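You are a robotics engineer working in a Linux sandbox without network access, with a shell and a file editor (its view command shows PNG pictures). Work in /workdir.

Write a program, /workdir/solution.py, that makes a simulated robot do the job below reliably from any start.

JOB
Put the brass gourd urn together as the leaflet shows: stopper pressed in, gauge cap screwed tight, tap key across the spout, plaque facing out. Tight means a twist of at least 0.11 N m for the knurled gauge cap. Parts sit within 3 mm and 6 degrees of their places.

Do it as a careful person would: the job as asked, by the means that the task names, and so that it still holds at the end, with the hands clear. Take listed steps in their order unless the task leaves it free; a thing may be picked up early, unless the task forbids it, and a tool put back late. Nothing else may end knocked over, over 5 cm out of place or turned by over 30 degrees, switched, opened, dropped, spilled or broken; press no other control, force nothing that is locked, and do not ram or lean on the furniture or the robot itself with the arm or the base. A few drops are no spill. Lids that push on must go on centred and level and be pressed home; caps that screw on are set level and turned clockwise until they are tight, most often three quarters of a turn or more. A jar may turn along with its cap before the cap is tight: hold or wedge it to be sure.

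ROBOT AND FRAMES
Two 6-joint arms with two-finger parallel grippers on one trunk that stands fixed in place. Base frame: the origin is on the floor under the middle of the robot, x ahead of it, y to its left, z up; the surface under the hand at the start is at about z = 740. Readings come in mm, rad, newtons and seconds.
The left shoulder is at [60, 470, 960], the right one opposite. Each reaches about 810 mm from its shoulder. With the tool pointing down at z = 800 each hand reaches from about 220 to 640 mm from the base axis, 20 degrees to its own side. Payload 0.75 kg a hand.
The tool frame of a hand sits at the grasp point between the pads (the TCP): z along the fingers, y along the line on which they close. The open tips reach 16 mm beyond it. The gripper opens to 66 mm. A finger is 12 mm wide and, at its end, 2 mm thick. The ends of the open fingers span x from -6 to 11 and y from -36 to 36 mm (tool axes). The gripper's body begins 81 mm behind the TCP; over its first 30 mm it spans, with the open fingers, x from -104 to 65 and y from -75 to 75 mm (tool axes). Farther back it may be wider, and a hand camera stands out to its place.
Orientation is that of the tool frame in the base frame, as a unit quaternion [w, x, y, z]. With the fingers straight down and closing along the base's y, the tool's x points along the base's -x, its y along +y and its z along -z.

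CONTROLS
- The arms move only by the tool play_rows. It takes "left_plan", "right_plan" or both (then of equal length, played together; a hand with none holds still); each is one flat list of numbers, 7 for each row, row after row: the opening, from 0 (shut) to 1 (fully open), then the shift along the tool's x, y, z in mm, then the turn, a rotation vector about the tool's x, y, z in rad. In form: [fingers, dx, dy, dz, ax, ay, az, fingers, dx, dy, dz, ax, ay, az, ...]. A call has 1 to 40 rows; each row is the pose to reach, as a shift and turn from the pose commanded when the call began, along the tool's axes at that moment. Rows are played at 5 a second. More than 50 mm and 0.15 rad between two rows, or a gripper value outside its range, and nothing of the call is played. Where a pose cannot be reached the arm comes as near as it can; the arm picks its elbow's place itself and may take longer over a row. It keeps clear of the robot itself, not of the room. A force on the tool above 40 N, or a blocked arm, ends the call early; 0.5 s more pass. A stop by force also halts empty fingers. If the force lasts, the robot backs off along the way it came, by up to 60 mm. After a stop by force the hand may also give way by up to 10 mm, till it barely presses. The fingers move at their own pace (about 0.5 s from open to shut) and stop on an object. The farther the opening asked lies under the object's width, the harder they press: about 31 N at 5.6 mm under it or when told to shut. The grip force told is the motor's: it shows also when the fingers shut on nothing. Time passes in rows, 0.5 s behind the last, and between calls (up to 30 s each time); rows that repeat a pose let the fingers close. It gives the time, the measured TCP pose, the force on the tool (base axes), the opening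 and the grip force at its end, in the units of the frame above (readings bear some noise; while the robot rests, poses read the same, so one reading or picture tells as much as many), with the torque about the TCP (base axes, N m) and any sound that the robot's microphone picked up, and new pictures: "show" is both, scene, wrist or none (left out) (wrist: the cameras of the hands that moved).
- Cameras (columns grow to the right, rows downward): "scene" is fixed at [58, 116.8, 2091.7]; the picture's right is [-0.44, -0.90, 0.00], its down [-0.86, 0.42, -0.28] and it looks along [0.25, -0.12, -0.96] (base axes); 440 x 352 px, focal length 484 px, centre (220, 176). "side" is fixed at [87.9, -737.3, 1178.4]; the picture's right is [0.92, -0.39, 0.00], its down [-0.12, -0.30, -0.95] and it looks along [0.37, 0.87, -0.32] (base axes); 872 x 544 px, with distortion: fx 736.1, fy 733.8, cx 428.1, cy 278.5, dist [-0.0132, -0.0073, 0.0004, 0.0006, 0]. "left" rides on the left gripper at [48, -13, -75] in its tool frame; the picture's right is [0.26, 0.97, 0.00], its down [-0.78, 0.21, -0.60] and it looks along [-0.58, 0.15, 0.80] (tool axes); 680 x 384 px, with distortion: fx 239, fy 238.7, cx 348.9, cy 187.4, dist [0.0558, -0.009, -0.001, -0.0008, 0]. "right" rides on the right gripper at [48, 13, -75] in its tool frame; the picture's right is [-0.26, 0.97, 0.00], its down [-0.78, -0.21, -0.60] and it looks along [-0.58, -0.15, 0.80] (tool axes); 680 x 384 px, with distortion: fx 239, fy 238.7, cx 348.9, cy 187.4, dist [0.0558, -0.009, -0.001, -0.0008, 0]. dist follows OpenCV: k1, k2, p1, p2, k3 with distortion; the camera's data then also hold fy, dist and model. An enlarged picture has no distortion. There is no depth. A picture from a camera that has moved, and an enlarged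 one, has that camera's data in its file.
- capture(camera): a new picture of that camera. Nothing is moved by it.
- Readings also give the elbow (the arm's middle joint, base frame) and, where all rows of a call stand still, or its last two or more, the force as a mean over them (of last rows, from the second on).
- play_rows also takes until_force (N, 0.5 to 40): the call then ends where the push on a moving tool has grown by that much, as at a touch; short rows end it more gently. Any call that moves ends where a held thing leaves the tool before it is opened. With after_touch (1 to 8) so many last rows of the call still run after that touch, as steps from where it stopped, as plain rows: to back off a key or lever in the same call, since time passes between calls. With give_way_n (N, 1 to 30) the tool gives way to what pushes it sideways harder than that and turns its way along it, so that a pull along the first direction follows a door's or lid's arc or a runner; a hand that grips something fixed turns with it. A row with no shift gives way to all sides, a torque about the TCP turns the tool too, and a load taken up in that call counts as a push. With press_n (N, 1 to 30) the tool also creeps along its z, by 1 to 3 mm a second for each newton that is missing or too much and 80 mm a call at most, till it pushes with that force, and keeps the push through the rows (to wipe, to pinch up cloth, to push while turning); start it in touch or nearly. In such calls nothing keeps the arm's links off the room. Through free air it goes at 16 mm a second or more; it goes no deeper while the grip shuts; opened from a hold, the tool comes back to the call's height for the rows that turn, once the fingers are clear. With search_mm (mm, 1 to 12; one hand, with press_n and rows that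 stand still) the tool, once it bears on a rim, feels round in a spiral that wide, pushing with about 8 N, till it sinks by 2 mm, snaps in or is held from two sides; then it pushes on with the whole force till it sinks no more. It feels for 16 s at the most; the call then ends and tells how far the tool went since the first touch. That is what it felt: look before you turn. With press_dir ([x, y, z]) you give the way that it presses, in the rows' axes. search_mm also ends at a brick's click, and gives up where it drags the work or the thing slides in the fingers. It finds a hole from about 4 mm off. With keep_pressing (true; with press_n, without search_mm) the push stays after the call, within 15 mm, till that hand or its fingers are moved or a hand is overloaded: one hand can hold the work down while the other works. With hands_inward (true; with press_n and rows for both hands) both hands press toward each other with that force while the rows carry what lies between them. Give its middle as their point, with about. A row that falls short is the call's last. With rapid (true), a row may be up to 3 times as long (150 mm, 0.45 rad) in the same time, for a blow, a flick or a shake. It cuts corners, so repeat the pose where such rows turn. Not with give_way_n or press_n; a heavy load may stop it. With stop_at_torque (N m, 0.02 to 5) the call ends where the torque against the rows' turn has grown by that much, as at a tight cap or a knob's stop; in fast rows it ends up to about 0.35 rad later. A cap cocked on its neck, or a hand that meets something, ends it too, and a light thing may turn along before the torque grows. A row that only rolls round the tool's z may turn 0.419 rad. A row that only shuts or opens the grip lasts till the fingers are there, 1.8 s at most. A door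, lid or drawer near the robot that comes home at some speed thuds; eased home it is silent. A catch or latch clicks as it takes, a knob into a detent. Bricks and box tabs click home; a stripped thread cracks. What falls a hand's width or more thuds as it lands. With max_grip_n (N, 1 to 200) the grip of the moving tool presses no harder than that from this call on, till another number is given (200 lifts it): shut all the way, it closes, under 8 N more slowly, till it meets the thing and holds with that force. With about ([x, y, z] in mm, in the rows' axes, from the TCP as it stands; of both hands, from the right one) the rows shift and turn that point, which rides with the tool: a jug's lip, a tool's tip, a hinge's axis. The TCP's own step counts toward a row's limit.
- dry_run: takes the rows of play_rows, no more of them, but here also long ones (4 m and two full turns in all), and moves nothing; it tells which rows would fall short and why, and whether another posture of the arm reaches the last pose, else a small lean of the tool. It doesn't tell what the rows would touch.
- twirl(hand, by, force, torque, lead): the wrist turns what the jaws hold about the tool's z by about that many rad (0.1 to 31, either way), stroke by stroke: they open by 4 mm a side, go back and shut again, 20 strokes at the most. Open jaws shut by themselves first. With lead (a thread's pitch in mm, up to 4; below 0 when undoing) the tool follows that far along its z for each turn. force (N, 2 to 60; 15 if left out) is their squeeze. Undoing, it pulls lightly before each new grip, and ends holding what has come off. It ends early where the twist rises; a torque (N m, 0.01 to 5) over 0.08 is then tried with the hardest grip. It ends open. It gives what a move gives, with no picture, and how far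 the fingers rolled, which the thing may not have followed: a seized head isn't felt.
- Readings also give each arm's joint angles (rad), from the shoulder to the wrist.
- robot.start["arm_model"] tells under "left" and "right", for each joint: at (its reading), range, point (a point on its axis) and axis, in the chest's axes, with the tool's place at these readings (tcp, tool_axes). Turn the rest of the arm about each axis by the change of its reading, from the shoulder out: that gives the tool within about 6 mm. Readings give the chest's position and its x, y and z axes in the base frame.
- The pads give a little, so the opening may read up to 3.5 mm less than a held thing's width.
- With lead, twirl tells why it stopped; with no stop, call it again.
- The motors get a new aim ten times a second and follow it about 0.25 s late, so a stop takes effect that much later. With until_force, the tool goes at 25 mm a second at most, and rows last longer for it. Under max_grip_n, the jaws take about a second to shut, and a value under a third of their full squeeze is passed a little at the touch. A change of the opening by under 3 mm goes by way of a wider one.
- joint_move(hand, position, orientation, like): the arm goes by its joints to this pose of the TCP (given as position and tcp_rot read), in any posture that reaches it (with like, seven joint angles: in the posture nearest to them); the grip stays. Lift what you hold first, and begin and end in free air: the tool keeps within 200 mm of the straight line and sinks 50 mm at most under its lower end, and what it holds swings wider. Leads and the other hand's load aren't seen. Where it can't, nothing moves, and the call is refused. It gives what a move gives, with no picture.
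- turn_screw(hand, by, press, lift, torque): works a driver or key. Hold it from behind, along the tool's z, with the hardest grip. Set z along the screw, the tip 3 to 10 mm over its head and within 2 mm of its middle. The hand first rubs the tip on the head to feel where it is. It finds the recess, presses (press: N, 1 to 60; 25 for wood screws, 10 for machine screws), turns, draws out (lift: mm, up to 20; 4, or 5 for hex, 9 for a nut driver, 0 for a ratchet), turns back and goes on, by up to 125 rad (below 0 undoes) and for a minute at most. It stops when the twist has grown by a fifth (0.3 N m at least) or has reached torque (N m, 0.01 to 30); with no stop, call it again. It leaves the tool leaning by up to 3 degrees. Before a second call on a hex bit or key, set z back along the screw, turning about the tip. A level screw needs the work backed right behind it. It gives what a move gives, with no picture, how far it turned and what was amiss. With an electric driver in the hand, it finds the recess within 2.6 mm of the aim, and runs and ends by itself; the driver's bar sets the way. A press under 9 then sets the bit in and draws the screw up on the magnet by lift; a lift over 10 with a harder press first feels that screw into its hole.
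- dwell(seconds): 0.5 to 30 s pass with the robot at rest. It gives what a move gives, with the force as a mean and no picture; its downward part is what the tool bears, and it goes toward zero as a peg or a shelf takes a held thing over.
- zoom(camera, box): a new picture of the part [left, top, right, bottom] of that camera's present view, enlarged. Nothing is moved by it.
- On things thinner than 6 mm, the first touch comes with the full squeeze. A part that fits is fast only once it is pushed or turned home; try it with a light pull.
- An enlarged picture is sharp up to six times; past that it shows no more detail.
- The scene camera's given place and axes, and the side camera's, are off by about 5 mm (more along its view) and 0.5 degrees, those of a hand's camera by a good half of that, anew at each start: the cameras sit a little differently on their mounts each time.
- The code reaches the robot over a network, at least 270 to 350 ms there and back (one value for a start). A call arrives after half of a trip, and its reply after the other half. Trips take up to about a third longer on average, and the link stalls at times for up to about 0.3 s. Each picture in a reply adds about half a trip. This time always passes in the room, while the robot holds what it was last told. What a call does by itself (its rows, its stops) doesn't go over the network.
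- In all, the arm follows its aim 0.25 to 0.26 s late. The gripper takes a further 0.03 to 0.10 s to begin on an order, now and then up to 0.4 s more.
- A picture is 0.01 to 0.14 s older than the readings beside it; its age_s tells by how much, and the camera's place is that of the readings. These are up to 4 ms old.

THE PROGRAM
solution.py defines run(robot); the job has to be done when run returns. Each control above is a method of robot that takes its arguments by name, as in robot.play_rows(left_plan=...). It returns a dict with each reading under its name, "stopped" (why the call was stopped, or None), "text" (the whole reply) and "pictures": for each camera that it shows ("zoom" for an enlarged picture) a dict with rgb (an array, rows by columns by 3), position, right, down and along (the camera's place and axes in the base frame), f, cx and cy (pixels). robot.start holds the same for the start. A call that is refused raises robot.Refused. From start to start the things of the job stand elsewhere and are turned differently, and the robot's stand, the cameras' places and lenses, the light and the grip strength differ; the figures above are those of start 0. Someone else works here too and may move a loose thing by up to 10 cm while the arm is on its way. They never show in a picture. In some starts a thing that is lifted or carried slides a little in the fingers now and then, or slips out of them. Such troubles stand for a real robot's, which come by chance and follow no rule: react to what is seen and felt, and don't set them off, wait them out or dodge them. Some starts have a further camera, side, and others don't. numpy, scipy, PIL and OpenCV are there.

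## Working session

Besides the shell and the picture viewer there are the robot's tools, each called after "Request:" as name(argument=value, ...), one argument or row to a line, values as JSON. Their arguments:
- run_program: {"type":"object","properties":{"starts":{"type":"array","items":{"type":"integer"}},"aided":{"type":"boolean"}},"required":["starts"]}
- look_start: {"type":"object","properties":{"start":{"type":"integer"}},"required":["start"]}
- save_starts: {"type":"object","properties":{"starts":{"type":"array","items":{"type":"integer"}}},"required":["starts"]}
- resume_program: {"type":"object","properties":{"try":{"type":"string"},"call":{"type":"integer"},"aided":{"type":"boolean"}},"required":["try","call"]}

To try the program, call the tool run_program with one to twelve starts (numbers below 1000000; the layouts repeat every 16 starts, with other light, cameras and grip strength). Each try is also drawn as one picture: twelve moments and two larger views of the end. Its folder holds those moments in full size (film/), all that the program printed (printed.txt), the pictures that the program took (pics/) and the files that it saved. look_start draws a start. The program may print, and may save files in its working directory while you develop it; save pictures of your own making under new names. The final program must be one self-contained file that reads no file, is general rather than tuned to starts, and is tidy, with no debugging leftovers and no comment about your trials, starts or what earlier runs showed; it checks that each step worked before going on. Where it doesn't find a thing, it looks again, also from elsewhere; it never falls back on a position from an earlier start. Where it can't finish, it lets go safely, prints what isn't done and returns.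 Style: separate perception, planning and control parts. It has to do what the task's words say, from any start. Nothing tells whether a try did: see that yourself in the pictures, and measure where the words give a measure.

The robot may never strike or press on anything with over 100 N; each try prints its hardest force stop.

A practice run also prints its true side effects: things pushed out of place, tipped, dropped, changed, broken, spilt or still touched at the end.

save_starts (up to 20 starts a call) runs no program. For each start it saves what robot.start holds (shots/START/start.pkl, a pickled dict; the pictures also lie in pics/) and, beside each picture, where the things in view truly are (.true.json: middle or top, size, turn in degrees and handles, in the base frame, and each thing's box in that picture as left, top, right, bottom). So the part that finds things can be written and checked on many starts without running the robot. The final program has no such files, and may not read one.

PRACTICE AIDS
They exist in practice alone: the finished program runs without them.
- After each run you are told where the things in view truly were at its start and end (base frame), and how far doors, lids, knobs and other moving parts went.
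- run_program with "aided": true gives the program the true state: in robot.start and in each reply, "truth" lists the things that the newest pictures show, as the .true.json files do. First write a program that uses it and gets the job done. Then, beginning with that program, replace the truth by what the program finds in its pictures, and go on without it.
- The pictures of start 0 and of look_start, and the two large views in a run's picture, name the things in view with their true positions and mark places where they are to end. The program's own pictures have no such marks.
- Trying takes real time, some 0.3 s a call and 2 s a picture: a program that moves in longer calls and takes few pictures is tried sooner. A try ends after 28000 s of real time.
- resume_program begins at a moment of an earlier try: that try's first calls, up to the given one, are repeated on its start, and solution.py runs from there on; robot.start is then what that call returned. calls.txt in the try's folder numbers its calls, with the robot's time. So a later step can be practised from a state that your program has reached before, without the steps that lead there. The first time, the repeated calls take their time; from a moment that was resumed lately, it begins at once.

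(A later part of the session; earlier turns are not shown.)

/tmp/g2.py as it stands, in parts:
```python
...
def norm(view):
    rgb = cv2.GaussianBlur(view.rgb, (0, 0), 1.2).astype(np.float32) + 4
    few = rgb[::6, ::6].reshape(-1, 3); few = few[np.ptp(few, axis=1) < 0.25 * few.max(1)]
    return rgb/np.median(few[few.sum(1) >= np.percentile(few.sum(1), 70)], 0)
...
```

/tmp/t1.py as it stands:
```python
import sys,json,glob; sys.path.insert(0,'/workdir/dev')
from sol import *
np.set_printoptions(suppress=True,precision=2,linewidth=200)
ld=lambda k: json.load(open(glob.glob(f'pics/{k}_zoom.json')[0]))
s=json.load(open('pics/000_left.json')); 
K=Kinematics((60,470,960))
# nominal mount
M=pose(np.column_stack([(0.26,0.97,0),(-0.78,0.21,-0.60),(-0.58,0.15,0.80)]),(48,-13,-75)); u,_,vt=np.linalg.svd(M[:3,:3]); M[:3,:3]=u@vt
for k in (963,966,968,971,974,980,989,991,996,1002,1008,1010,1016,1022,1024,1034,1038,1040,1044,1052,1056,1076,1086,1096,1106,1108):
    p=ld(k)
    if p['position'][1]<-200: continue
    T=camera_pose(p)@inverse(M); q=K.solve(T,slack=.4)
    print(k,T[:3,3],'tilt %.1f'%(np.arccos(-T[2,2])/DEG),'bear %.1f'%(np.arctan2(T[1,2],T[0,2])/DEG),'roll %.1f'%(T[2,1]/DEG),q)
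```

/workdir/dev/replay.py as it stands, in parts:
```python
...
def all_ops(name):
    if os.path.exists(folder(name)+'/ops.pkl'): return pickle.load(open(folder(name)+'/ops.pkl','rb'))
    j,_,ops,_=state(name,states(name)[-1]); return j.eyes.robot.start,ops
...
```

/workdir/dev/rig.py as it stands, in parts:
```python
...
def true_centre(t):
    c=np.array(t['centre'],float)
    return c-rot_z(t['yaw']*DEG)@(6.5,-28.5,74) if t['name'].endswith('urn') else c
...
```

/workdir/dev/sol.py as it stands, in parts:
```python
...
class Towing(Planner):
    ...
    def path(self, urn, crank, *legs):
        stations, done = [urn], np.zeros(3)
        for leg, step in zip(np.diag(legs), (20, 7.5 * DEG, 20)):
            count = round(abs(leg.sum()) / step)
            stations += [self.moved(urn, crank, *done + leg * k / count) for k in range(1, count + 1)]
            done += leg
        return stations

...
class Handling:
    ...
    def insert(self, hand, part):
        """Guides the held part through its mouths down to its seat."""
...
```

```bash
cd /workdir; cat > /tmp/h2.py <<'EOF'
import sys; sys.path.insert(0,'/workdir/dev')
from replay import *
for name in sys.argv[1:]:
    start,ops=all_ops(name); print('==',name); last=None
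    for o in ops:
        if o[0]=='op' and o[2] in('grasped','released','seat','lost','let_go','taken','put_down'): print('   ',o[1],o[2],[a[1] for a in o[4] if a[0] in 'TH'])
        if o[0]=='pic' and o[5] and 'urn' in o[5] and 'stem' in o[5]:
            t=o[5]; u=true_centre(t['urn'])
            row={k:(np.array(t[k]['centre'])-u) for k in ('stem','basket','disc','dome') if k in t}
            s=' '.join(f'{k}:{np.round(v,1)}' for k,v in row.items() if np.linalg.norm(v[:2])<8)
            if s!=last and s: print(o[1],s)
            last=s
        if o[1]>330: break
EOF
python /tmp/h2.py 46_216 46_221 2>&1 | head -150
```

```text
== 46_216
49 stem:[ -1.1  -1.9 254. ]
52 stem:[ -0.1  -0.9 233. ]
56 stem:[ -0.1  -1.9 223. ]
61 stem:[  0.9   0.1 199. ]
66 stem:[  0.9   0.1 176. ]
71 stem:[ -0.1  -0.9 151. ]
76 stem:[ -1.1   0.1 130. ]
78 stem:[ -0.1   1.1 124. ]
83 stem:[ -1.1  -0.9 113. ]
87 stem:[ -0.1  -1.9 113. ]
    88 released ['left']
90 stem:[ -0.1  -1.9 112. ]
106 stem:[ -0.1  -1.9 112. ] basket:[ -3.1  -3.9 243. ]
113 stem:[ -0.1  -1.9 112. ] basket:[ -0.1  -1.9 227. ]
119 stem:[ -0.1  -1.9 113. ] basket:[ -1.1  -1.9 215. ]
125 stem:[ -1.1  -1.9 113. ] basket:[ -1.1  -1.9 187. ]
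127 stem:[ -0.1  -1.9 112. ] basket:[ -0.1  -1.9 181. ]
128 stem:[ -0.1  -1.9 112. ] basket:[ -0.1  -0.9 181. ]
130 stem:[ -0.1  -1.9 113. ] basket:[ -0.1  -0.9 181. ]
135 stem:[ -0.1  -1.9 112. ] basket:[ -0.1  -0.9 179. ]
139 stem:[ -0.1  -1.9 112. ] basket:[ -0.1  -1.9 169. ]
143 stem:[ -0.1  -1.9 113. ] basket:[  0.9  -0.9 149. ]
148 stem:[  0.9  -1.9 112. ] basket:[  1.9  -1.9 142. ]
    149 released ['left']
173 stem:[  0.9  -1.9 112. ] basket:[  1.9  -1.9 142. ] disc:[  0.9  -4.9 219. ]
177 stem:[  0.9  -1.9 112. ] basket:[  1.9  -1.9 142. ] disc:[  0.9  -2.9 207. ]
182 stem:[  0.9  -1.9 112. ] basket:[  1.9  -1.9 142. ] disc:[  0.9  -1.9 196. ]
185 stem:[  0.9  -1.9 112. ] basket:[  1.9  -1.9 142. ] disc:[  0.9  -1.9 183. ]
189 stem:[  0.9  -1.9 112. ] basket:[  1.9  -1.9 142. ] disc:[  1.9  -2.9 178. ]
    190 released ['left']
192 stem:[  0.9  -1.9 112. ] basket:[  0.9  -1.9 142. ] disc:[  0.9  -2.9 178. ]
210 stem:[  0.9  -1.9 112. ] basket:[  0.9  -1.9 142. ] disc:[  0.9  -2.9 178. ] dome:[  0.9  -3.9 265. ]
214 stem:[  0.9  -1.9 112. ] basket:[  0.9  -1.9 142. ] disc:[  0.9  -2.9 178. ] dome:[ -0.1  -0.9 250. ]
220 stem:[  0.9  -1.9 112. ] basket:[  0.9  -1.9 142. ] disc:[  0.9  -2.9 178. ] dome:[ -0.1  -0.9 239. ]
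226 stem:[  0.9  -1.9 112. ] basket:[  0.9  -1.9 142. ] disc:[  0.9  -2.9 178. ] dome:[  0.9   0.1 212. ]
229 stem:[  0.9  -1.9 112. ] basket:[  0.9  -1.9 142. ] disc:[  0.9  -2.9 178. ] dome:[  1.9  -1.9 203. ]
231 stem:[  0.9  -1.9 112. ] basket:[  0.9  -1.9 142. ] disc:[  0.9  -2.9 178. ] dome:[  1.9  -1.9 204. ]
236 stem:[  0.9  -1.9 112. ] basket:[  0.9  -1.9 142. ] disc:[  0.9  -2.9 178. ] dome:[  0.9  -2.9 202. ]
243 stem:[  0.9  -1.9 112. ] basket:[  0.9  -1.9 142. ] disc:[  0.9  -2.9 178. ] dome:[ -0.1  -2.9 192. ]
248 stem:[  0.9  -1.9 112. ] basket:[  0.9  -1.9 142. ] disc:[  0.9  -2.9 178. ] dome:[  0.9  -1.9 188. ]
    250 released ['right']
252 stem:[  0.9  -1.9 112. ] basket:[  0.9  -1.9 142. ] disc:[  0.9  -2.9 178. ] dome:[ -0.1  -0.9 188. ]
293 stem:[  0.9  -1.9 112. ] basket:[  0.9  -1.9 142. ] disc:[  0.9  -2.9 178. ] dome:[  0.9  -0.9 188. ]
    295 released ['right']
297 stem:[  0.9  -1.9 112. ] basket:[  0.9  -1.9 142. ] disc:[  0.9  -2.9 178. ] dome:[ -0.1  -0.9 188. ]
331 stem:[  0.6  -1.5 112. ] basket:[  0.6  -0.5 142. ] disc:[  1.6  -1.5 178. ] dome:[ -0.4  -0.5 188. ]
== 46_221
47 stem:[  1.2  -2.  253. ]
50 stem:[  1.2  -1.  235. ]
54 stem:[  1.2  -1.  221. ]
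58 stem:[  1.2   0.  195. ]
62 stem:[ -0.8  -1.  168. ]
68 stem:[ -0.8   0.  142. ]
71 stem:[  0.2   0.  130. ]
73 stem:[  1.2  -2.  126. ]
83 stem:[ -0.8  -1.  125. ]
90 stem:[  0.2   1.  113. ]
94 stem:[  1.2  -2.  112. ]
    95 released ['left']
97 stem:[  1.2  -1.  112. ]
112 stem:[  1.2  -1.  112. ] basket:[  2.2  -4.  243. ]
115 stem:[  1.2  -1.  112. ] basket:[  1.2  -1.  228. ]
121 stem:[  1.2  -1.  113. ] basket:[  2.2   0.  216. ]
129 stem:[  1.2  -1.  113. ] basket:[  1.2   0.  184. ]
132 stem:[  1.2  -1.  112. ] basket:[  1.2  -2.  182. ]
140 stem:[  0.2   0.  113. ] basket:[ -1.8   1.  165. ]
145 stem:[  0.2  -1.  113. ] basket:[  0.2  -1.  147. ]
149 stem:[  1.2  -2.  112. ] basket:[  1.2  -2.  143. ]
    150 released ['left']
152 stem:[  1.2  -2.  112. ] basket:[  1.2  -2.  142. ]
175 stem:[  1.2  -2.  112. ] basket:[  1.2  -2.  142. ] disc:[  0.2  -4.  223. ]
180 stem:[  1.2  -2.  112. ] basket:[  1.2  -2.  142. ] disc:[  2.2  -2.  207. ]
186 stem:[  1.2  -2.  113. ] basket:[  1.2  -3.  143. ] disc:[  1.2  -2.  196. ]
189 stem:[  1.2  -2.  112. ] basket:[  1.2  -2.  142. ] disc:[  1.2  -2.  184. ]
193 stem:[  1.2  -1.  113. ] basket:[  1.2  -1.  143. ] disc:[  2.2  -2.  179. ]
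    194 released ['left']
196 stem:[  1.2  -1.  112. ] basket:[  1.2  -1.  142. ] disc:[  1.2  -1.  178. ]
216 stem:[  1.2  -1.  112. ] basket:[  1.2  -1.  142. ] disc:[  1.2  -1.  178. ] dome:[  3.2   0.  272. ]
217 stem:[  1.2  -1.  112. ] basket:[  1.2  -1.  142. ] disc:[  1.2  -1.  178. ] dome:[  4.2   0.  272. ]
219 stem:[  1.2  -1.  112. ] basket:[  1.2  -1.  142. ] disc:[  1.2  -1.  178. ] dome:[  1.2  -1.  249. ]
223 stem:[  1.2  -1.  112. ] basket:[  1.2  -1.  142. ] disc:[  1.2  -1.  178. ] dome:[  2.2  -1.  238. ]
229 stem:[  1.2  -1.  112. ] basket:[  1.2  -1.  142. ] disc:[  1.2  -1.  178. ] dome:[  2.2  -2.  209. ]
230 stem:[  1.2  -1.  112. ] basket:[  1.2  -1.  142. ] disc:[  1.2  -1.  178. ] dome:[  2.2  -3.  209. ]
232 stem:[  1.2  -1.  112. ] basket:[  1.2  -1.  142. ] disc:[  1.2  -1.  178. ] dome:[  2.2  -2.  203. ]
244 stem:[  1.2  -1.  112. ] basket:[  1.2  -1.  142. ] disc:[  1.2  -1.  178. ] dome:[  3.2  -3.  200. ]
247 stem:[  1.2  -1.  112. ] basket:[  1.2  -1.  142. ] disc:[  1.2  -1.  178. ] dome:[  4.2  -3.  207. ]
251 stem:[  1.2  -1.  112. ] basket:[  1.2  -1.  142. ] disc:[  1.2  -1.  178. ] dome:[  4.2  -3.  204. ]
260 stem:[  1.2  -1.  112. ] basket:[  1.2  -1.  142. ] disc:[  1.2  -1.  178. ] dome:[  1.2  -1.  193. ]
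265 stem:[  1.2  -1.  112. ] basket:[  1.2  -1.  142. ] disc:[  1.2  -1.  178. ] dome:[  1.2  -1.  189. ]
268 stem:[  1.2  -1.  112. ] basket:[  1.2  -1.  142. ] disc:[  1.2  -1.  178. ] dome:[  2.2  -1.  204. ]
274 stem:[  1.2  -1.  112. ] basket:[  1.2  -1.  142. ] disc:[  1.2  -1.  178. ] dome:[  2.2  -1.  191. ]
279 stem:[  1.2  -1.  112. ] basket:[  1.2  -1.  142. ] disc:[  1.2  -1.  178. ] dome:[  1.2   0.  189. ]
282 stem:[  1.2  -1.  112. ] basket:[  1.2  -1.  142. ] disc:[  1.2  -1.  178. ] dome:[  2.2   0.  205. ]
288 stem:[  1.2  -1.  112. ] basket:[  1.2  -1.  142. ] disc:[  1.2  -1.  178. ] dome:[  5.2  -3.  205. ]
289 stem:[  1.2  -1.  112. ] basket:[  1.2  -1.  142. ] disc:[  1.2  -1.  178. ] dome:[  6.2  -3.  205. ]
294 stem:[  1.2  -1.  112. ] basket:[  1.2  -1.  142. ] disc:[  1.2  -1.  178. ] dome:[  6.2  -2.  199. ]
295 stem:[  1.2  -1.  112. ] basket:[  1.2  -1.  142. ] disc:[  1.2  -1.  178. ] dome:[  6.2  -3.  199. ]
297 stem:[  1.2  -1.  112. ] basket:[  1.2  -1.  142. ] disc:[  1.2  -1.  178. ] dome:[  7.2  -3.  205. ]
298 stem:[  1.2  -1.  112. ] basket:[  1.2  -1.  142. ] disc:[  1.2  -1.  178. ] dome:[  7.2  -3.  206. ]
302 stem:[  1.2  -1.  112. ] basket:[  1.2  -1.  142. ] disc:[  1.2  -1.  178. ] dome:[  2.2  -6.  203. ]
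309 stem:[  1.2  -1.  112. ] basket:[  1.2  -1.  142. ] disc:[  1.2  -1.  178. ] dome:[  3.2  -7.  200. ]
316 stem:[  1.2  -1.  112. ] basket:[  1.2  -1.  142. ] disc:[  1.2  -1.  178. ] dome:[  2.2  -7.  255. ]
317 stem:[  1.2  -1.  112. ] basket:[  1.2  -1.  142. ] disc:[  1.2  -1.  178. ] dome:[  2.2  -6.  255. ]
320 stem:[  1.2  -1.  112. ] basket:[  1.2  -1.  142. ] disc:[  1.2  -1.  178. ]
```

```bash
cd /workdir; cat src/i_handling.py | sed -n 1,330p; sed -n 140,185p src/b_models.py
```

```text
# ======================================================================
# Control II: picking, setting down and turning, each checked by eye
# ======================================================================

CAP_GRIP_FORCE = 28             # N: the pads slip at well over twice the twist that is asked for
CAP_LEAD = 1.35 / (2 * np.pi)   # mm per rad
CAP_LOW = 1.7                   # mm above its seat: from here on the cap may come tight
FIRM_TWIST = 0.22               # N m, with the wrist's friction


class Setback(Exception):
    """A step did not work out; the job goes on from a new look at the things."""


class Handling:
    def __init__(self, robot):
        self.eyes = Eyes(robot)
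        self.planner, self.things, self.urn = Planner(self.eyes), self.eyes.things, self.eyes.things["urn"]
        self.arms = {hand: Arm(robot, hand) for hand in self.eyes.hands.values()}
        self.misfits = 0        # how often the held part has failed to go in
        self.screwed = 0.0      # mm of thread that the cap has been turned through since it was set on

    def other(self, hand):
        return next(other for other in self.arms if other is not hand)

    def seat(self, part):
        return self.urn.pose @ part.seat

    def height_of(self, part):
        """How far the part is above its seat."""
        return (inverse(self.seat(part)) @ self.things[part.name].pose)[2, 3]

    def askew(self, part):
        """Whether the part is perched on its mouth."""
        thing = self.things[part.name]
        return bool(part.perches) and thing.parent is self.urn and lean(thing.pose) > 6 * DEG

    # ---------------------------------------------------------------- moving about

    def go(self, hand, T):
        """Takes the tool to T through free air, with the other arm out of the way."""
        self.rest(self.other(hand))
        self.follow(hand, T)

    def follow(self, hand, T):
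        stations = self.planner.route(hand, T)
        if stations is None:
            raise Setback(f"the {hand.name} hand has no free way")
        self.arms[hand].travel(stations, pace=0.7 if hand.held else 1.0)

    def rest(self, hand):
        if np.linalg.norm((hand.pose - rest_pose(hand))[:3, 3]) > 35:
            self.follow(hand, rest_pose(hand))
            self.arms[hand].reset_aim()

    def align(self, hand, T, point, within=0.7, turned=1.3 * DEG):
        """Brings the tool to the nearby pose T, exactly for `point` (tool's axes). Tells how far off it was."""
        arm, goal = self.arms[hand], apply(T, point)
        way = np.linalg.norm((goal - apply(hand.pose, point)) * (1, 1, 0.5))
        if np.linalg.norm(to_six(inverse(T) @ hand.pose)[3:]) > turned:
            stay = max(apply(hand.pose, point)[2] - goal[2], 2)
            q = hand.joints_for(raised(T, stay), slack=0.15)
            if q is None:
                raise Setback(f"the {hand.name} hand does not reach")
            arm.travel([q], pace=0.4)
            way += 3
        if np.linalg.norm(arm.settle(point, goal, within)) > arm.BLOCKED:
            raise Setback(f"the {hand.name} hand is held up")
        return way

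    def lift(self, hand, height):
        self.arms[hand].slide(PAD, apply(hand.pose, PAD) + height * UP, step=6)

    def see(self, hand, *things, about=None, twice=False):
        """Measures the things with the hand's camera, and with the other hand's where that fails or
        `twice` asks for it. The first has to show; the others may be hidden."""
        points = things[0].cloud() if about is None else np.vstack([things[0].cloud(), about])
        seen = self.eyes.look(hand, things, points)
        for watcher, zoom in ((self.other(hand), points), (hand, None)):
            if seen[0] and False not in seen and (watcher is hand or not (twice or None in seen)):
                break
            again = self.eyes.look(watcher, things, zoom)
            seen = [first or (first if second is None else second) for first, second in zip(seen, again)]
        for thing, shows in zip(things, seen):
            if shows is False or (shows is None and thing is things[0]):
                thing.doubts += 1
                raise Setback(f"the {thing.name} is not where it should be")
        if self.urn in self.eyes.astray():
            raise Setback("the urn has been moved")

    # ---------------------------------------------------------------- gripping

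    def overhang(self, thing, T):
        """How far the thing, with what it carries, rises above the pads of a tool at T."""
        off = apply(thing.pose, self.eyes.laden(thing).cloud) - apply(T, PAD)
        return off[np.hypot(off[:, 0], off[:, 1]) < 26, 2].max(initial=0)

    def reach_for(self, thing, hold):
        """Puts the open fingers round the thing."""
        hand, arm = hold.hand, self.arms[hold.hand]
        clear = self.overhang(thing, thing.pose @ hold.grasp) + 17
        if abs(hand.opening - hold.grip.opening) > 2:
            arm.jaws(hold.grip.opening)
        self.go(hand, raised(thing.pose @ hold.grasp, clear + 14))
        spare = (hold.grip.opening - hold.grip.width) / 2
        for attempt in range(4):
            self.see(hand, thing, twice=attempt == 0)
            if self.align(hand, raised(thing.pose @ hold.grasp, clear), PAD, within=min(spare / 4, 1.5)) < 4:
                break
        arm.slide(PAD, apply(thing.pose @ hold.grasp, PAD) + 1.5 * UP, touching=True)
        self.close_in(thing, hold)

    def close_in(self, thing, hold):
        """Centres the open fingers, which are already round the thing."""
        self.see(hold.hand, thing)
        miss = self.arms[hold.hand].settle(PAD, apply(thing.pose @ hold.grasp, PAD) + 0.5 * UP, within=1.0, tries=5)
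        if np.linalg.norm(miss) > 4.5:
            raise Setback(f"the fingers do not get round the {thing.name}")

    def pinch(self, thing, hold, force=200):
        width = self.arms[hold.hand].jaws(0, force)
        if not hold.grip.width - 6 < width < hold.grip.width + 3:
            self.arms[hold.hand].jaws(hold.grip.opening)
            thing.doubts += 1
            raise Setback(f"the fingers missed the {thing.name}")

    def pick(self, part, hold):
        thing, hand = self.things[part.name], hold.hand
        out, askew = self.way_out(part, hold.grip), self.askew(part)
        lies = not (askew or upright(thing.pose))
        self.reach_for(thing, hold)
        self.pinch(thing, hold)
        self.eyes.gripped(thing, hand, hold.grip)
        self.misfits = 0
        if askew:
            self.straighten(hand, part)
        self.lift(hand, out + 18)
        hand.strain()
        if lies:
            self.regain(hand)
        self.see(hand, thing, twice=True)

    def straighten(self, hand, part):
        """Sets a part that was perched askew upright over its mouth, so that it drags nothing along as it rises."""
        thing, over = hand.held, apply(self.seat(part), (part.mouths[-1].height + 4) * UP)
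        righted = rot(lean(thing.pose) * unit(np.cross(thing.pose[:3, 2], UP))) @ thing.pose[:3, :3]
        self.lift(hand, 4)
        self.align(hand, pose(righted, over) @ inverse(thing.local), thing.local[:3, 3])

    def way_out(self, part, grip):
        """How far the part has to rise to be free of what it stands in, or to hang free."""
        thing = self.things[part.name]
        if thing.parent is self.urn:
            return max(part.mouths[0].height - self.height_of(part), 0)
        return 18 if isinstance(thing.parent, Thing) else 0 if upright(thing.pose) else min(0.5 * grip.height, 40)

    def regain(self, hand):
        """Finds out how the held thing hangs if it may have swung far about the pads."""
        thing, pads = hand.held, hand.pose @ shift(*PAD)
        guesses = [Guess(pads @ pose(rot_y(angle)) @ inverse(pads) @ thing.pose, -abs(angle))
                   for angle in np.arange(-96, 97, 12) * DEG]
        for watcher in (hand, self.other(hand)):
            view = self.eyes.from_hand(watcher, np.vstack([apply(guess.pose, thing.shape.cloud) for guess in guesses]))
            self.eyes.weigh(view, thing, guesses)
            del guesses[4:]
        if guesses[0].rating > 3:
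            thing.put(hand, guesses[0].pose, sigmas(1.5, 1.5, 2, 2), about=shift(*thing.middle()))
            self.eyes.dangling(hand)

    def release(self, hand, in_urn=False):
        thing = hand.held
        self.arms[hand].jaws(hand.grip.opening)
        self.eyes.released(hand, in_urn)
        self.withdraw(hand, thing)

    def withdraw(self, hand, thing):
        """Takes the open fingers up off the thing, and looks how it stands."""
        self.lift(hand, self.overhang(thing, hand.pose) + 20)
        if thing.known:
            self.see(hand, thing, *[self.urn] * (thing.parent is self.urn), twice=True)

    # ---------------------------------------------------------------- setting down

    def watch(self, hand, place, guides, twice=False):
        self.see(hand, hand.held, *guides, about=ball(place[:3, 3], 30), twice=twice)

    def hover(self, hand, aim, guides=()):
        """Brings the held thing's foot exactly to the pose that `aim` gives after each look."""
        thing = hand.held
        for _ in range(5):
            self.watch(hand, aim(), guides, twice=bool(guides))
            T = aim() @ inverse(thing.local)
            if self.planner.would_touch(hand, T):
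                self.misfit(thing, "sits askew in the fingers")
            if self.align(hand, T, thing.local[:3, 3]) < 2.5:
                return

    def misfit(self, thing, how):
        self.misfits, thing.doubts = self.misfits + 1, thing.doubts + 1
        raise Setback(f"the {thing.name} {how}")

    def lower(self, hand, aim, height, guides=(), led=False, beyond=0.0):
        """Lowers the held thing to `height` above the pose that `aim` gives. Tells how much higher it stays."""
        thing, arm = hand.held, self.arms[hand]
        steered = np.array([0, 0, hand.grip.height if led else 0])
        while True:
            above = thing.pose[2, 3] - aim()[2, 3] - height
            stage = above - 24 if above > 36 else 6 if above > 12 else -beyond
            arm.sink(apply(thing.local, steered), aim()[:3, 3] + steered + (height + stage) * UP)
            hand.strain(0.7)
            self.watch(hand, aim(), guides)
            left = thing.pose[2, 3] - aim()[2, 3] - height
            if stage <= 0 or left > stage + 4:
                return left

    def insert(self, hand, part):
        """Guides the held part through its mouths down to its seat."""
        thing = hand.held
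        way = self.planner.way_in(hand, part, hand.grip, self.seat(part))
        if way is None:
            raise Setback(f"the {part.name} cannot be put in as it is held")

        def aim_for(mouth, aside=np.zeros(3)):
            T, guide = shift(*aside) @ self.seat(part) @ way, self.things[mouth.guide]
            if guide is not self.urn:
                T[:2, 3] += (apply(guide.pose, (0, 0, guide.shape.high[2])) - self.seat(part)[:3, 3])[:2]
            return T

        self.go(hand, raised(aim_for(part.mouths[0]), part.mouths[0].height + 22) @ inverse(thing.local))
        for mouth, following in itertools.zip_longest(part.mouths, part.mouths[1:]):
            guides = [self.things[mouth.guide]]
            for attempt in range(5):
                aim = partial(aim_for, mouth, 1.6 * (attempt > 1) * rot_z(2.1 * attempt)[0])
                self.hover(hand, lambda: raised(aim(), mouth.height + 4), guides)
                inside = max(mouth.height - 5, part.proud)
                through = self.lower(hand, aim, inside, guides, beyond=1.5) < min(mouth.height - inside - 1.5, 3)
                if through and following:
                    through = self.lower(hand, aim, following.height + 6, guides, mouth.snug) < 4
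                elif through:
                    short = self.lower(hand, aim, part.proud, guides, mouth.snug, beyond=2.5)
                    through = short < np.clip((mouth.height - part.proud) / 4, 1.8, 3)
                if through:
                    break
                self.lift(hand, max(aim()[2, 3] + mouth.height + 6 - thing.pose[2, 3], 3))
                hand.strain()
            else:
                self.misfit(thing, "does not go in")

    def press(self, hand):
        """Pushes the held stopper down, harder and harder; tells whether it snapped in."""
        arm, foot = self.arms[hand], hand.held.local[:3, 3]
        for force in (6, 11, 17, 24):
            if "snap" not in arm.heard:
                arm.bear(foot, -force * UP)
        arm.bear(foot, -1.0 * UP)
        hand.strain()
        return "snap" in arm.heard

    def set_aside(self, hand, spot):
        """Sets the held part down on the table."""
        thing = hand.held
        way = self.planner.way_in(hand, loose(PARTS[thing.name]), hand.grip, spot)
        if way is None:
            raise Setback(f"the {thing.name} cannot be set down as it is held")
        self.go(hand, raised(spot @ way, 20) @ inverse(thing.local))
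        self.eyes.dangling(hand)
        self.hover(hand, lambda: raised(spot @ way, 10))
        self.lower(hand, lambda: spot @ way, 0, beyond=3)
        self.release(hand)

    # ---------------------------------------------------------------- turning

    def swing(self, hand, T, axis, start, end, pace=0.6):
        """Takes the tool through the poses T turned from angle to angle about the upright through `axis`."""
        angles = np.linspace(start, end, int(abs(end - start) / (6 * DEG)) + 2)[1:]
        stations = [hand.joints_for(shift(*axis) @ spin(angle) @ shift(*-axis) @ T, slack=0.15) for angle in angles]
        stations = list(itertools.takewhile(lambda q: q is not None, stations))
        if stations:
            self.arms[hand].travel(stations, pace, touching=True)

    def tow(self, hold, path):
        """Takes the urn along the path by one of its fittings. It has to be searched for afterwards."""
        hand = hold.hand
        self.reach_for(self.urn, hold)
        self.pinch(self.urn, hold)
        try:
            self.arms[hand].haul([T @ inverse(path[0]) @ hand.pose for T in path])
        finally:
            self.eyes.stand(self.urn, levelled(hand.pose @ inverse(hold.grasp)), 8, 8)
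            self.urn.doubts = 2
        self.arms[hand].jaws(hold.grip.opening)
        self.lift(hand, self.overhang(self.urn, hand.pose) + 25)

    def wring(self, hold):
        """One clockwise stroke on the cap, cut short once it resists. Gives the angle gone and the highest twist."""
        hand, twists = hold.hand, []
        T, axis = raised(hand.pose, -1.0), self.things["cap"].pose[:3, 3]
        low = self.height_of(PARTS["cap"]) < CAP_LOW
        angles = np.linspace(0, hold.turn, int(abs(hold.turn) / (22 * DEG if low else 65 * DEG)) + 2)
        for start, end in zip(angles, angles[1:]):
            self.swing(hand, T, axis, start, end)
            twists.append(self.arms[hand].twist())
            if np.sum(np.array(twists) > FIRM_TWIST) >= 2:
                break
        return end, max(twists)

    def screw_cap(self):
        """Turns the cap, stroke by stroke, until it is down on its collar and resists; tells whether it got there."""
        part, cap = PARTS["cap"], self.things["cap"]
        hold = self.planner.stroke(self.planner.poses())
        if hold.hand is None:
            raise Setback("no hand can turn the cap")
        hand, firm_strokes, screwed_low, before = hold.hand, 0, 0.0, self.screwed
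        self.reach_for(cap, hold)
        while True:
            self.pinch(cap, hold, CAP_GRIP_FORCE)
            angle, twist = self.wring(hold)
            self.arms[hand].jaws(hold.grip.opening)
            self.eyes.wrung(hand, 3 if twist > FIRM_TWIST else 1)
            if twist > FIRM_TWIST:
                self.see(hand, cap, self.urn, twice=True)
            low = self.height_of(part) < CAP_LOW
            self.screwed -= CAP_LEAD * angle
            screwed_low -= low * CAP_LEAD * angle
            firm_strokes = firm_strokes + 1 if low and twist > FIRM_TWIST else 0
            tight = (firm_strokes >= 3 or screwed_low > 1.7 * CAP_LOW) and self.screwed > part.proud + 0.3
            if tight or not low and self.height_of(part) > part.proud + 1.5 - 0.6 * (self.screwed - before):
                break
            self.swing(hand, cap.pose @ hold.grasp, cap.pose[:3, 3], angle, 0, pace=1.0)
            self.close_in(cap, hold)

ALONG, ACROSS = (0, np.pi), (np.pi / 2, -np.pi / 2)
PARTS = {part.name: part for part in (      # in the leaflet's order
    Part("stem", shift(0, 0, 30), (Mouth(118, snug=False), Mouth(7)), (Grip(150, 10),), 14, 0.05, (0, 97),
         (Grip(62, 10), Grip(28, 10), Grip(4, 46))),
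    Part("basket", shift(0, 0, 115), (Mouth(80, "stem", False), Mouth(33)), (Grip(49, 50),), 6, 0.04, (0, 90, 180),
         (Grip(25, 50),)),
    Part("disc", shift(0, 0, 170), (Mouth(25, "basket"),), (Grip(15, 22),), 1.5, 0.03, (0, 72, 135, 180),
         (Grip(1.5, 50),)),
    Part("dome", shift(0, 0, 136), (Mouth(59, snug=False), Mouth(12)), (Grip(99, 33),), 3, 0.15,
         (0, 75, 100, 125, 180), perches=(10, 20)),
    Part("stopper", shift(0, 0, 230), (Mouth(10, "dome"),), (Grip(33.5, 20),), 5.5, 0.03, (0, 55, 111),
         proud=2, perches=(15, 30)),
    Part("key", shift(0, -TAP_R, 43.8), (Mouth(21.7),), (Grip(42, 12, ALONG), Grip(43, 40, ACROSS)), 3.5, 0.03,
         (0, 92, 180), (Grip(14, 14, ACROSS),)),
    Part("tube", shift(GAUGE_R, 0, 50), (Mouth(68),), (Grip(83, 12),), 4, 0.02, (0, 90)),
    Part("cap", shift(GAUGE_R, 0, 110), (Mouth(30, "tube", False), Mouth(8)), (Grip(28, 27),), 8, 0.03, (0, 90, 180),
         proud=4.3),
    Part("plaque", spin(HOLDER_BEARING) @ shift(HOLDER_R, 0, 10.9) @ spin(np.pi / 2), (Mouth(16.3),),
         tuple(Grip(36, 50 if k % 2 else 6, (k * np.pi / 2,)) for k in range(4)), 5, 0.02, (0, -90, 90),
         tuple(Grip(14, 50, (bearing,)) for bearing in ACROSS), leans=(0.0, 2 * DEG, 4 * DEG)))}


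@dataclass(frozen=True)
class Crank:
    """A fitting by which the urn can be towed."""
    bearing: float
    radius: float
    grip: Grip


INWARD = tuple(np.pi + np.array([0, 20, -20, 40, -40]) * DEG)
CRANKS = (Crank(-np.pi / 2, TAP_R, Grip(59, 25, INWARD)), Crank(0, GAUGE_R, Grip(109, 27, INWARD)),
          Crank(0, GAUGE_R, Grip(55, 21, INWARD)))


class Jaws(Shape):
    """Both fingers' wedges and knuckles. Only their outer outline is true enough to be matched."""

    def __init__(self, opening):
        super().__init__([solid.moved(shift(0, side * opening / 2, 0)) for side in (1, -1)
                          for solid in finger_solids(side)[:2]], step=20)

    def shows(self, points, rim):
        return rim & ((points[:, 2] > -33) | ((points[:, 2] < -36) & (points[:, 0] > 19.5)))
```

```bash
cd /workdir; cat src/h_control.py; cat lg.sh; ./lg.sh 46_221 56 100; ./lg.sh 46_216 66 92
```

```text
# ======================================================================
# Control: bringing a soft arm with joint friction to an exact pose
# ======================================================================


class Stopped(Exception):
    """The robot ended a move early."""


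def quaternion(T):
    turn = rot_vector(T[:3, :3])
    angle = np.linalg.norm(turn)
    return [float(np.cos(angle / 2)), *map(float, np.sin(angle / 2) * unit(turn))]


class Arm:
    """Each joint rests anywhere within a friction band about its sagged aim. The band's middle
    and half-width are learned from every move, and the aims are set ahead by them."""

    SAG = np.array([0, 3.0, 2.5, 35, 15, 60]) * 1e-3        # rad per N m
    BAND = np.array([4.8, 12, 9, 2.5, 3, 4.7]) * 1e-3       # rad
    SCATTER = np.array([1.2, 1.8, 4, 1.8, 3, 2]) * 1e-3     # rad, of the place where a joint comes to rest
    STIFFNESS = np.array([43, 265, 227, 10.4, 37, 10.4])    # N m per rad
    TOUCH = 3.0                                             # N
    BLOCKED = 7.0                                           # mm short of a goal: more than friction explains

    def __init__(self, robot, hand):
        self.robot, self.hand, self.kinematics = robot, hand, hand.kinematics
        self.aim = self.kinematics.tool(hand.q)
        self.jaw_aim = 1.0
        self.friction = np.column_stack([np.zeros(6), self.BAND])
        self.friction_cov = np.array([np.diag([4e-3, band / 4]) ** 2 for band in self.BAND])
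        self.reply, self.heard = robot.start, ""

    def take(self, reply):
        self.reply = reply
        self.heard += reply.get("heard", "")
        self.hand.read(read_joints(reply, self.hand.name, self.kinematics))
        self.hand.opening = reply[self.hand.name + "_width"]

    def offset(self, q):
        return self.SAG * self.kinematics.weight_torques(q, self.hand.load) + self.friction[:, 0]

    def play(self, aims, **options):
        for first in range(0, len(aims), 40):
            batch, back = aims[first:first + 40], inverse(self.aim)
            plan = [float(x) for T in batch for x in (self.jaw_aim, *to_six(back @ T))]
            self.take(self.robot.play_rows(**{self.hand.name + "_plan": plan}, **options))
            self.aim = batch[-1]
            if self.reply["stopped"]:
                self.aim = self.kinematics.tool(self.hand.q - self.offset(self.hand.q))
                raise Stopped(self.reply["stopped"])

    def drive(self, aims, touching=False, **options):
        """Plays the aims, with rows put in where a step is too long, and learns from a move in free air."""
        before, rows = self.hand.q, []
        for A, B in zip([self.aim] + aims, aims):
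            step = to_six(inverse(A) @ B)
            count = int(max(np.linalg.norm(step[:3]) / 45, np.linalg.norm(step[3:]) / 0.14)) + 1
            rows += [between(A, B, k / count) for k in range(1, count)] + [B]
        self.play(rows, **options)
        if not touching:
            self.learn(before)

    def learn(self, before):
        q, aimed = self.hand.q, self.kinematics.solve(self.aim, slack=0.3)
        if aimed is None:
            return
        lag, moved = q - aimed - self.offset(q), q - before
        self.friction_cov[:, 0, 0] += (3e-4 + 1.5e-3 * min(np.abs(moved).max() / 0.2, 1)) ** 2
        for j, (cov, state) in enumerate(zip(self.friction_cov, self.friction)):
            dragged = abs(lag[j]) > state[1]
            if dragged or 0.002 < abs(moved[j]) < 0.1:
                way = -np.sign(lag[j]) if dragged else np.sign(moved[j])
                row = np.array([1, -way])
                gain = cov @ row / (row @ cov @ row + self.SCATTER[j] ** 2)
                state += gain * (lag[j] + way * state[1])
                cov -= np.outer(gain, row @ cov)
        self.friction[:, 0] = np.clip(self.friction[:, 0], -0.016, 0.016)
        self.friction[:, 1] = np.clip(self.friction[:, 1], 0.5 * self.BAND, 1.5 * self.BAND)

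    def reset_aim(self):
        """Makes the robot's own aim and the one kept here agree again. In free air only."""
        try:
            self.take(self.robot.joint_move(hand=self.hand.name, position=[float(x) for x in self.aim[:3, 3]],
                                            orientation=quaternion(self.aim)))
        except self.robot.Refused:
            pass

    def travel(self, stations, pace=1.0, force=np.zeros(3), **options):
        """Goes through the joint readings `stations`, straight in joint space, with a force (N) at the pads."""
        path = [self.hand.q]
        for goal in stations:
            start, steps = path[-1], np.linspace(0, 1, 6)
            poses = [self.kinematics.tool(start + (goal - start) * s) for s in steps]
            moves = np.array([to_six(inverse(A) @ B) for A, B in zip(poses, poses[1:])])
            size = 5 * max(np.linalg.norm(moves[:, :3], axis=1).max() / 38,
                           np.linalg.norm(moves[:, 3:], axis=1).max() / 0.12, np.abs(goal - start).max() / 0.8)
            count = int(size / pace) + 1
            path += [start + (goal - start) * k / count for k in range(1, count + 1)]
        path.insert(-1, 0.25 * path[-2] + 0.75 * path[-1])
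        aims, pull = [], np.zeros(6)
        for before, q in zip(path, path[1:]):
            pull = np.clip(pull + 3 * (q - before), -self.friction[:, 1], self.friction[:, 1])
            aims.append(self.kinematics.tool(q - self.offset(q) + pull + self.torques(PAD, force, q) / self.STIFFNESS))
        self.drive(aims + aims[-1:], **options)

    def slide(self, point, goal, step=5.0, touching=False, pushing=False):
        """Shifts the tool without a turn, so that `point` (tool's axes) goes straight to `goal`; tells whether it
        got most of the way. When `pushing`, it adds to the push that it already has."""
        before, q, aim, band = self.hand.q, self.hand.q, self.aim, self.friction[:, 1]
        start, aims, push = apply(self.hand.pose, point), [], np.zeros(6)
        count = int(np.linalg.norm(goal - start) / step) + 2
        for k in range(1, count + 1):
            aimed = self.kinematics.solve(aim, slack=0.3)
            if aimed is None:
                break
            twists, here = self.kinematics.twists(q), apply(self.hand.pose_at(q), point)
            speeds = twists[:3] + np.cross(twists[3:].T, here).T
            per_shift = np.linalg.inv(self.kinematics.twists(aimed))[:, :3]
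            lag, wanted, move = aimed + self.offset(q) - q, start + (goal - start) * k / count - here, np.zeros(3)
            if pushing and k == 1:
                push = lag - np.clip(lag, -band, band)
            for _ in range(200):
                pull = lag - push + per_shift @ move
                change = pull - np.clip(pull, -band, band)
                miss = wanted - speeds @ change
                if miss @ miss < 0.15 ** 2:
                    break
                move += 0.6 * miss
            q, aim = q + change, shift(*move) @ aim
            aims.append(aim)
        self.drive(aims, touching=True)
        went = (apply(self.hand.pose, point) - start) @ (goal - start) > 0.7 * np.sum((goal - start) ** 2)
        if not touching or went and not pushing:
            self.learn(before)
        return went

    def sink(self, point, goal):
        """Slides down in short steps, until the point is at the goal or the tool is borne up."""
        stalls = 0
        for _ in range(int((apply(self.hand.pose, point) - goal)[2] / 9) + 4):
            height = (apply(self.hand.pose, point) - goal)[2]
            if height < 1.2 or stalls > 2 or stalls and self.borne(point) > self.TOUCH:
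                break
            below = goal + (height - height / np.ceil(height / 9)) * UP
            stalls = 0 if self.slide(point, below, step=4, touching=True, pushing=stalls > 0) else stalls + 1

    def settle(self, point, goal, within=0.7, tries=7):
        """Slides until the point is at the goal, less exactly in height, or the tool seems blocked.
        Gives what is left of the way."""
        miss, stalls = goal - apply(self.hand.pose, point), 0
        for attempt in range(tries):
            slack = 1 + 0.1 * attempt
            if np.linalg.norm(miss[:2]) < within * slack and abs(miss[2]) < 1.5 * slack or stalls == 2:
                break
            went = self.slide(point, goal - 0.4 * np.clip(miss[2], -2.5, 2.5) * UP)
            miss = goal - apply(self.hand.pose, point)
            stalls += not went and np.linalg.norm(miss) > self.BLOCKED
        return miss

    def torques(self, point, force, q):
        """What a force (N) at `point` comes to at the joints (N m)."""
        place = apply(self.kinematics.tool(q), point)
        return self.kinematics.twists(q).T @ np.append(force, np.cross(place, force)) / 1000

    def borne(self, point):
        """The upward force at `point`, by how far the joints give way beyond their friction."""
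        q, aimed = self.hand.q, self.kinematics.solve(self.aim, slack=0.3)
        if aimed is None:
            return 0.0
        give = self.torques(point, UP, q) / self.STIFFNESS
        weights = give / (self.BAND ** 2 + self.SCATTER ** 2 + 4e-3 ** 2)
        return weights @ (q - aimed - self.offset(q) - np.sign(give) * self.friction[:, 1]) / (weights @ give)

    def bear(self, point, force, rows=6):
        """Goes over to bearing with the force (N) at `point` on what the tool touches."""
        q, band = self.hand.q, self.friction[:, 1]
        ahead = self.torques(point, force, q) / self.STIFFNESS
        aim = self.kinematics.tool(q - self.offset(q) + ahead + np.clip(ahead, -band, band))
        self.drive([between(self.aim, aim, min(k / rows, 1)) for k in range(1, rows + 2)], touching=True)

    def haul(self, poses):
        """Takes the tool through the poses against a drag, pulling the harder the more it falls behind."""
        pull, last = 0.0, np.zeros(3)
        for A, B in zip(poses, poses[1:]):
            way, q = unit(apply(B, PAD) - apply(A, PAD)), self.hand.joints_for(B, slack=0.3)
            pull, last = pull if way @ last > 0.7 else 2.0, way
            for _ in range(5 if q is not None else 0):
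                self.travel([q], 0.6, pull * way, touching=True)
                behind = (apply(B, PAD) - apply(self.hand.pose, PAD)) @ way
                give = 1000 * np.sum(self.torques(PAD, way, q) ** 2 / self.STIFFNESS)
                pull = np.clip(pull + 0.7 * behind / give, 0, 14)
                if behind < 8:
                    break
            else:
                break
        self.bear(PAD, np.zeros(3))

    def twist(self):
        """The torque (N m) about the upright with which a gripped thing resists a clockwise turn."""
        along = self.hand.pose[:3, 2]
        return np.dot(self.reply[self.hand.name + "_moment"], along) / along[2]

    def wait(self):
        self.take(self.robot.dwell(seconds=0.6))

    def jaws(self, opening, force=200):
        self.jaw_aim = float(np.clip(opening / FULL_OPENING, 0, 1))
        self.play([self.aim] * 3, max_grip_n=force)
        return self.hand.opening
#!/bin/bash
# lg.sh RUN_START from to : compact log;  lg.sh RUN_START : outline only
f=/workdir/runs/$(printf %03d $((10#${1%_*})))_start${1#*_}/log.txt
if [ -z "$2" ]; then grep -v -E "^ *[0-9]+ +(look|sink|OTHER|lowered|release|insert|fetch|calibrate|wring|settle|read_plaque|press)" $f | sed -E 's/ +/ /g; s/^ //; s/ turn0//; s/pick //; s/Setback//' | cut -c1-${W:-140} | paste -s -d'|'
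else awk -v a=$2 -v b=${3:-99999} '$1+0>=a && $1+0<=b' $f | sed -E 's/ +/ /g; s/^ //' | cut -c1-${W:-150}; fi
57 sink 24:-2.3 14:-2.5 7:-2.7 -2:-2.6
58 look urn.72 stem.74 dome.82 dH0.6 seat[-2. -1. 83.3][1 1] in[1 0 0] t28/-0 e[-0.2 0.9 0.8]
61 sink 24:-2.8 14:-1.6 5:-2.1 -2:-2.1
62 look urn.74 stem.78 dome.77 dH0.4 seat[-0.3 -2.8 56.8][1 1] in[1 0 0] t28/-0 e[-0.5 0.7 1.3]
67 sink 24:-2.4 16:-2.3 10:-2.4 4:-2.3 4:-2.1 -2:-2.0
68 look urn.75 stem.76 dome.78 dH0.6 seat[-1.5 -1.5 30.2][0 1] in[1 0 0] t28/-0 e[0.2 1.4 0.7]
70 sink 11:-2.1 5:-2.2 -0:-1.7
71 look urn.78 stem.79 dome.77 dH0.1 seat[-1.1 -0.3 19.][0 0] in[1 0 0] t28/-0 e[0.2 1.7 1.5]
72 sink 6:-1.8 1:-1.4
73 look urn.78 stem.82 dome.77 dH0.2 seat[0.1 0.1 14.2][0 1] in[1 0 0] t28/-0 e[-0. 1.6 0.6]
73 lowered 1.2
74 look urn.77 stem.80 dome.77 dH0.0 seat[0.3 0.1 14.2][0 1] in[1 0 0] t28/-0 e[-0. 1.5 0.7]
75 OTHER urn.68 stem.73 dome.89 disc.80 dH0.2 seat[0.5 0.2 13.8][0 1] in[1 0 0] t28/-0 e[0.3 1.2 0.3]
83 look urn.76 stem.80 dome.77 dH0.5 seat[0.6 -0.3 13.2][0 0] in[1 0 0] t28/-0 e[0.4 0.7 0.7]
84 OTHER urn.69 stem.77 dome.88 disc.80 dH0.2 seat[0.6 -0.3 13.2][0 0] in[1 0 0] t28/-0 e[0.4 0.7 0.7]
89 sink 11:-2.6 7:-2.7 1:-2.4
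90 look urn.77 stem.80 dome.75 dH0.4 seat[-0.8 0.8 1.][-1 -1] in[1 0 0] t28/-0 e[-0.1 0.8 0.5]
90 lowered -1.0
93 sink 4:-2.8 3:-0.5 3:-1.8 3:-0.2
94 look urn.77 stem.70! dome.73 dH0.2 seat[3.6 5.2 -2.1][-1 -2] in[2 0 3] t28/-0 e[1.7 0.1 -1.6]
94 lowered -2.1
94 release left
97 look urn.77 stem.82 dome.73 dH0.7 seat[0.2 0.2 0.3][0 1] e[0.2 0.4 0.8]
98 OTHER urn.71 stem.73 dome.88 disc.79 dH0.1 seat[0.4 0.5 0.7][0 0] e[0. 0.4 1.2]
98 DONE stem seat[0.4 0.5 0.7][0 0] e[0. 0.4 1.2]
98 fetch basket
98 pick basket left q1.00 tilt28 turn0
66 look urn.83 stem.84 dome.80 dH0.5 seat[-0.2 0.4 64.4][0 0] in[-1 0 0] t38/0 e[-0.8 0.4 0.9]
70 sink 24:-1.3 17:-1.3 10:-1.5 7:-1.3 -1:-1.2
71 look urn.85 stem.85 dome.81 dH0.4 seat[0.6 -0.2 38.8][-1 0] in[-1 0 0] t38/0 e[-0.7 1.2 0.3]
75 sink 20:-1.2 15:-0.7 8:-1.2 3:-1.4 -1:-1.2
76 look urn.81 stem.85 dome.79 dH0.2 seat[-0.2 -1. 17.8][0 0] in[-1 0 0] t38/0 e[-0.3 0.6 0.3]
77 sink 5:-1.2 -0:-1.2
78 look urn.79 stem.84 dome.76 dH0.2 seat[-0.6 -0.2 11.9][-1 0] in[-1 0 0] t38/0 e[-0.7 0.4 0.4]
78 lowered -1.1
79 look urn.81 stem.85 dome.75 dH0.0 seat[-0.7 -0.2 11.7][-1 0] in[-1 0 0] t38/0 e[-0.7 0.5 0.2]
80 OTHER urn.69 stem.73 basket.75 dH0.2 seat[-0.5 -0.1 11.5][-1 0] in[-1 0 0] t38/0 e[-0.4 0.4 -0.]
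82 sink 11:-1.3 7:-1.1 -0:-0.7
83 look urn.78 stem.82 dome.75 dH0.2 seat[0.4 -1. 0.3][0 0] in[-1 0 0] t38/0 e[0.3 0.6 -0.2]
83 lowered -1.7
86 sink 3:-0.8 3:-0.1 3:0.9 3:-0.2
87 look urn.79 stem.84 dome.78 dH0.3 seat[2.1 0.5 0.2][-1 0] in[-1 0 0] t38/0 e[0.2 0.9 -0.3]
87 lowered 0.2
87 release left
90 look urn.82 stem.75 dH0.7 seat[0.2 -0.3 -0.1][0 0] e[-0.6 1.3 0.4]
91 OTHER urn.68 stem.80 basket.73 dH0.1 seat[0.4 -0. 0.5][0 0] e[-0.2 1.2 1.]
91 DONE stem seat[0.4 -0. 0.5][0 0] e[-0.2 1.2 1.]
91 fetch basket
91 pick basket left q0.97 tilt32 turn0
```

```bash
cd /workdir/runs/053_start220; cat /tmp/t3.py; python /tmp/t3.py 355 450; cd ../053_start223;  sed -n 596,625p calls.txt | paste -s -d'|'; python /tmp/t3.py 596 640
```

```text
exec(open('/tmp/t1.py').read().split('for k in')[0])
import sys
fs=sorted(glob.glob('pics/*.json'),key=lambda f:int(f.split('/')[1].split('_')[0])); fs=[f for f in fs if not f.startswith('pics/000')]
calls=[l.split() for l in open('calls.txt')]
pc={c[0]:f for c,f in zip([c for c in calls if c[3] in('zoom','capture')],fs)}
t0=0; s=''
for c in calls[int(sys.argv[1]):int(sys.argv[2])]:
    s+= f'[{pc[c[0]][5:].split("_")[0]}] ' if c[0] in pc else f'{float(c[1])-t0:.1f} '; t0=float(c[1])
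print(s)
524.6 1.2 1.7 2.4 [404] [405] 3.8 [407] [408] 2.2 1.3 [411] [412] 1.8 1.5 [415] 1.8 1.5 [418] 2.1 1.2 1.3 1.2 [424] 2.4 2.1 [427] [428] 3.9 5.1 1.0 6.7 [433] [434] [435] 1.7 1.4 6.9 1.1 [441] [442] [443] [444] [445] [446] [447] [448] [449] [450] [451] [452] [453] 6.3 [455] [456] [457] 1.9 1.4 3.9 1.0 [462] [463] [464] [465] [466] [467] [468] [469] [470] [471] [472] [473] [474] 8.1 [476] 7.6 1.1 4.8 [480] 5.6 1.0 6.6 [485] 12.3 [487] 5.2 [489] 4.6 [491] 4.9 1.1 6.2 [496] 7.1 1.0 
596 1070.1 s play_rows|597 1070.5 s zoom|598 1072.4 s play_rows|599 1073.7 s play_rows|600 1075.0 s play_rows|601 1076.3 s play_rows|602 1077.6 s play_rows|603 1079.3 s play_rows|604 1081.7 s play_rows|605 1084.8 s play_rows|606 1088.9 s play_rows|607 1091.6 s play_rows|608 1094.1 s play_rows|609 1095.7 s play_rows|610 1096.1 s zoom|611 1097.0 s zoom|612 1103.5 s play_rows|613 1104.0 s zoom|614 1106.1 s play_rows|615 1107.3 s play_rows|616 1108.6 s play_rows|617 1109.8 s play_rows|618 1111.1 s play_rows|619 1112.6 s dwell|620 1114.0 s dwell|621 1116.1 s play_rows|622 1120.8 s play_rows|623 1121.9 s joint_move|624 1122.4 s capture|625 1123.0 s zoom
[651] 1.9 1.3 1.3 1.3 1.3 1.7 2.4 3.1 4.1 2.7 2.5 1.6 [664] [665] 6.5 [667] 2.1 1.2 1.3 1.2 1.3 1.5 1.4 2.1 4.7 1.1 [678] [679] [680] [681] [682] [683] [684] [685] [686] [687] [688] [689] 7.0 [691] [692] 2.3 [694] 
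```

```bash
cd /workdir; cat m.py | head -30; P=runs/053_start220/pics; python m.py 3 $(for n in 433 434 435 455 456 457; do ls $P/${n}_*.png; done)
```

```text
# montage: python m.py cols RUN_START call...   or   python m.py cols files...
import sys,cv2,glob,numpy as np
cols=int(sys.argv[1]); a=sys.argv[2:]
if '/' not in a[0]:
    r,s=a[0].split('_'); a=[f'/workdir/runs/{int(r):03d}_start{s}/v{int(x):04d}.jpg' for x in a[1:]]
ims=[]; W=680 if cols<3 else 500
for f in a:
    i=cv2.imread(f)
    if i is None: print('missing',f); continue
    i=cv2.resize(i,(W,int(i.shape[0]*W/i.shape[1])),interpolation=cv2.INTER_AREA); cv2.putText(i,f.split('/')[-1],(4,14),0,.5,(0,255,255),1); ims.append(i)
h=max(i.shape[0] for i in ims); ims=[np.pad(i,((0,h-i.shape[0]),(0,0),(0,0))) for i in ims]
while len(ims)%cols: ims.append(0*ims[0])
cv2.imwrite('/tmp/m.png',np.vstack([np.hstack(ims[k:k+cols]) for k in range(0,len(ims),cols)]))
```

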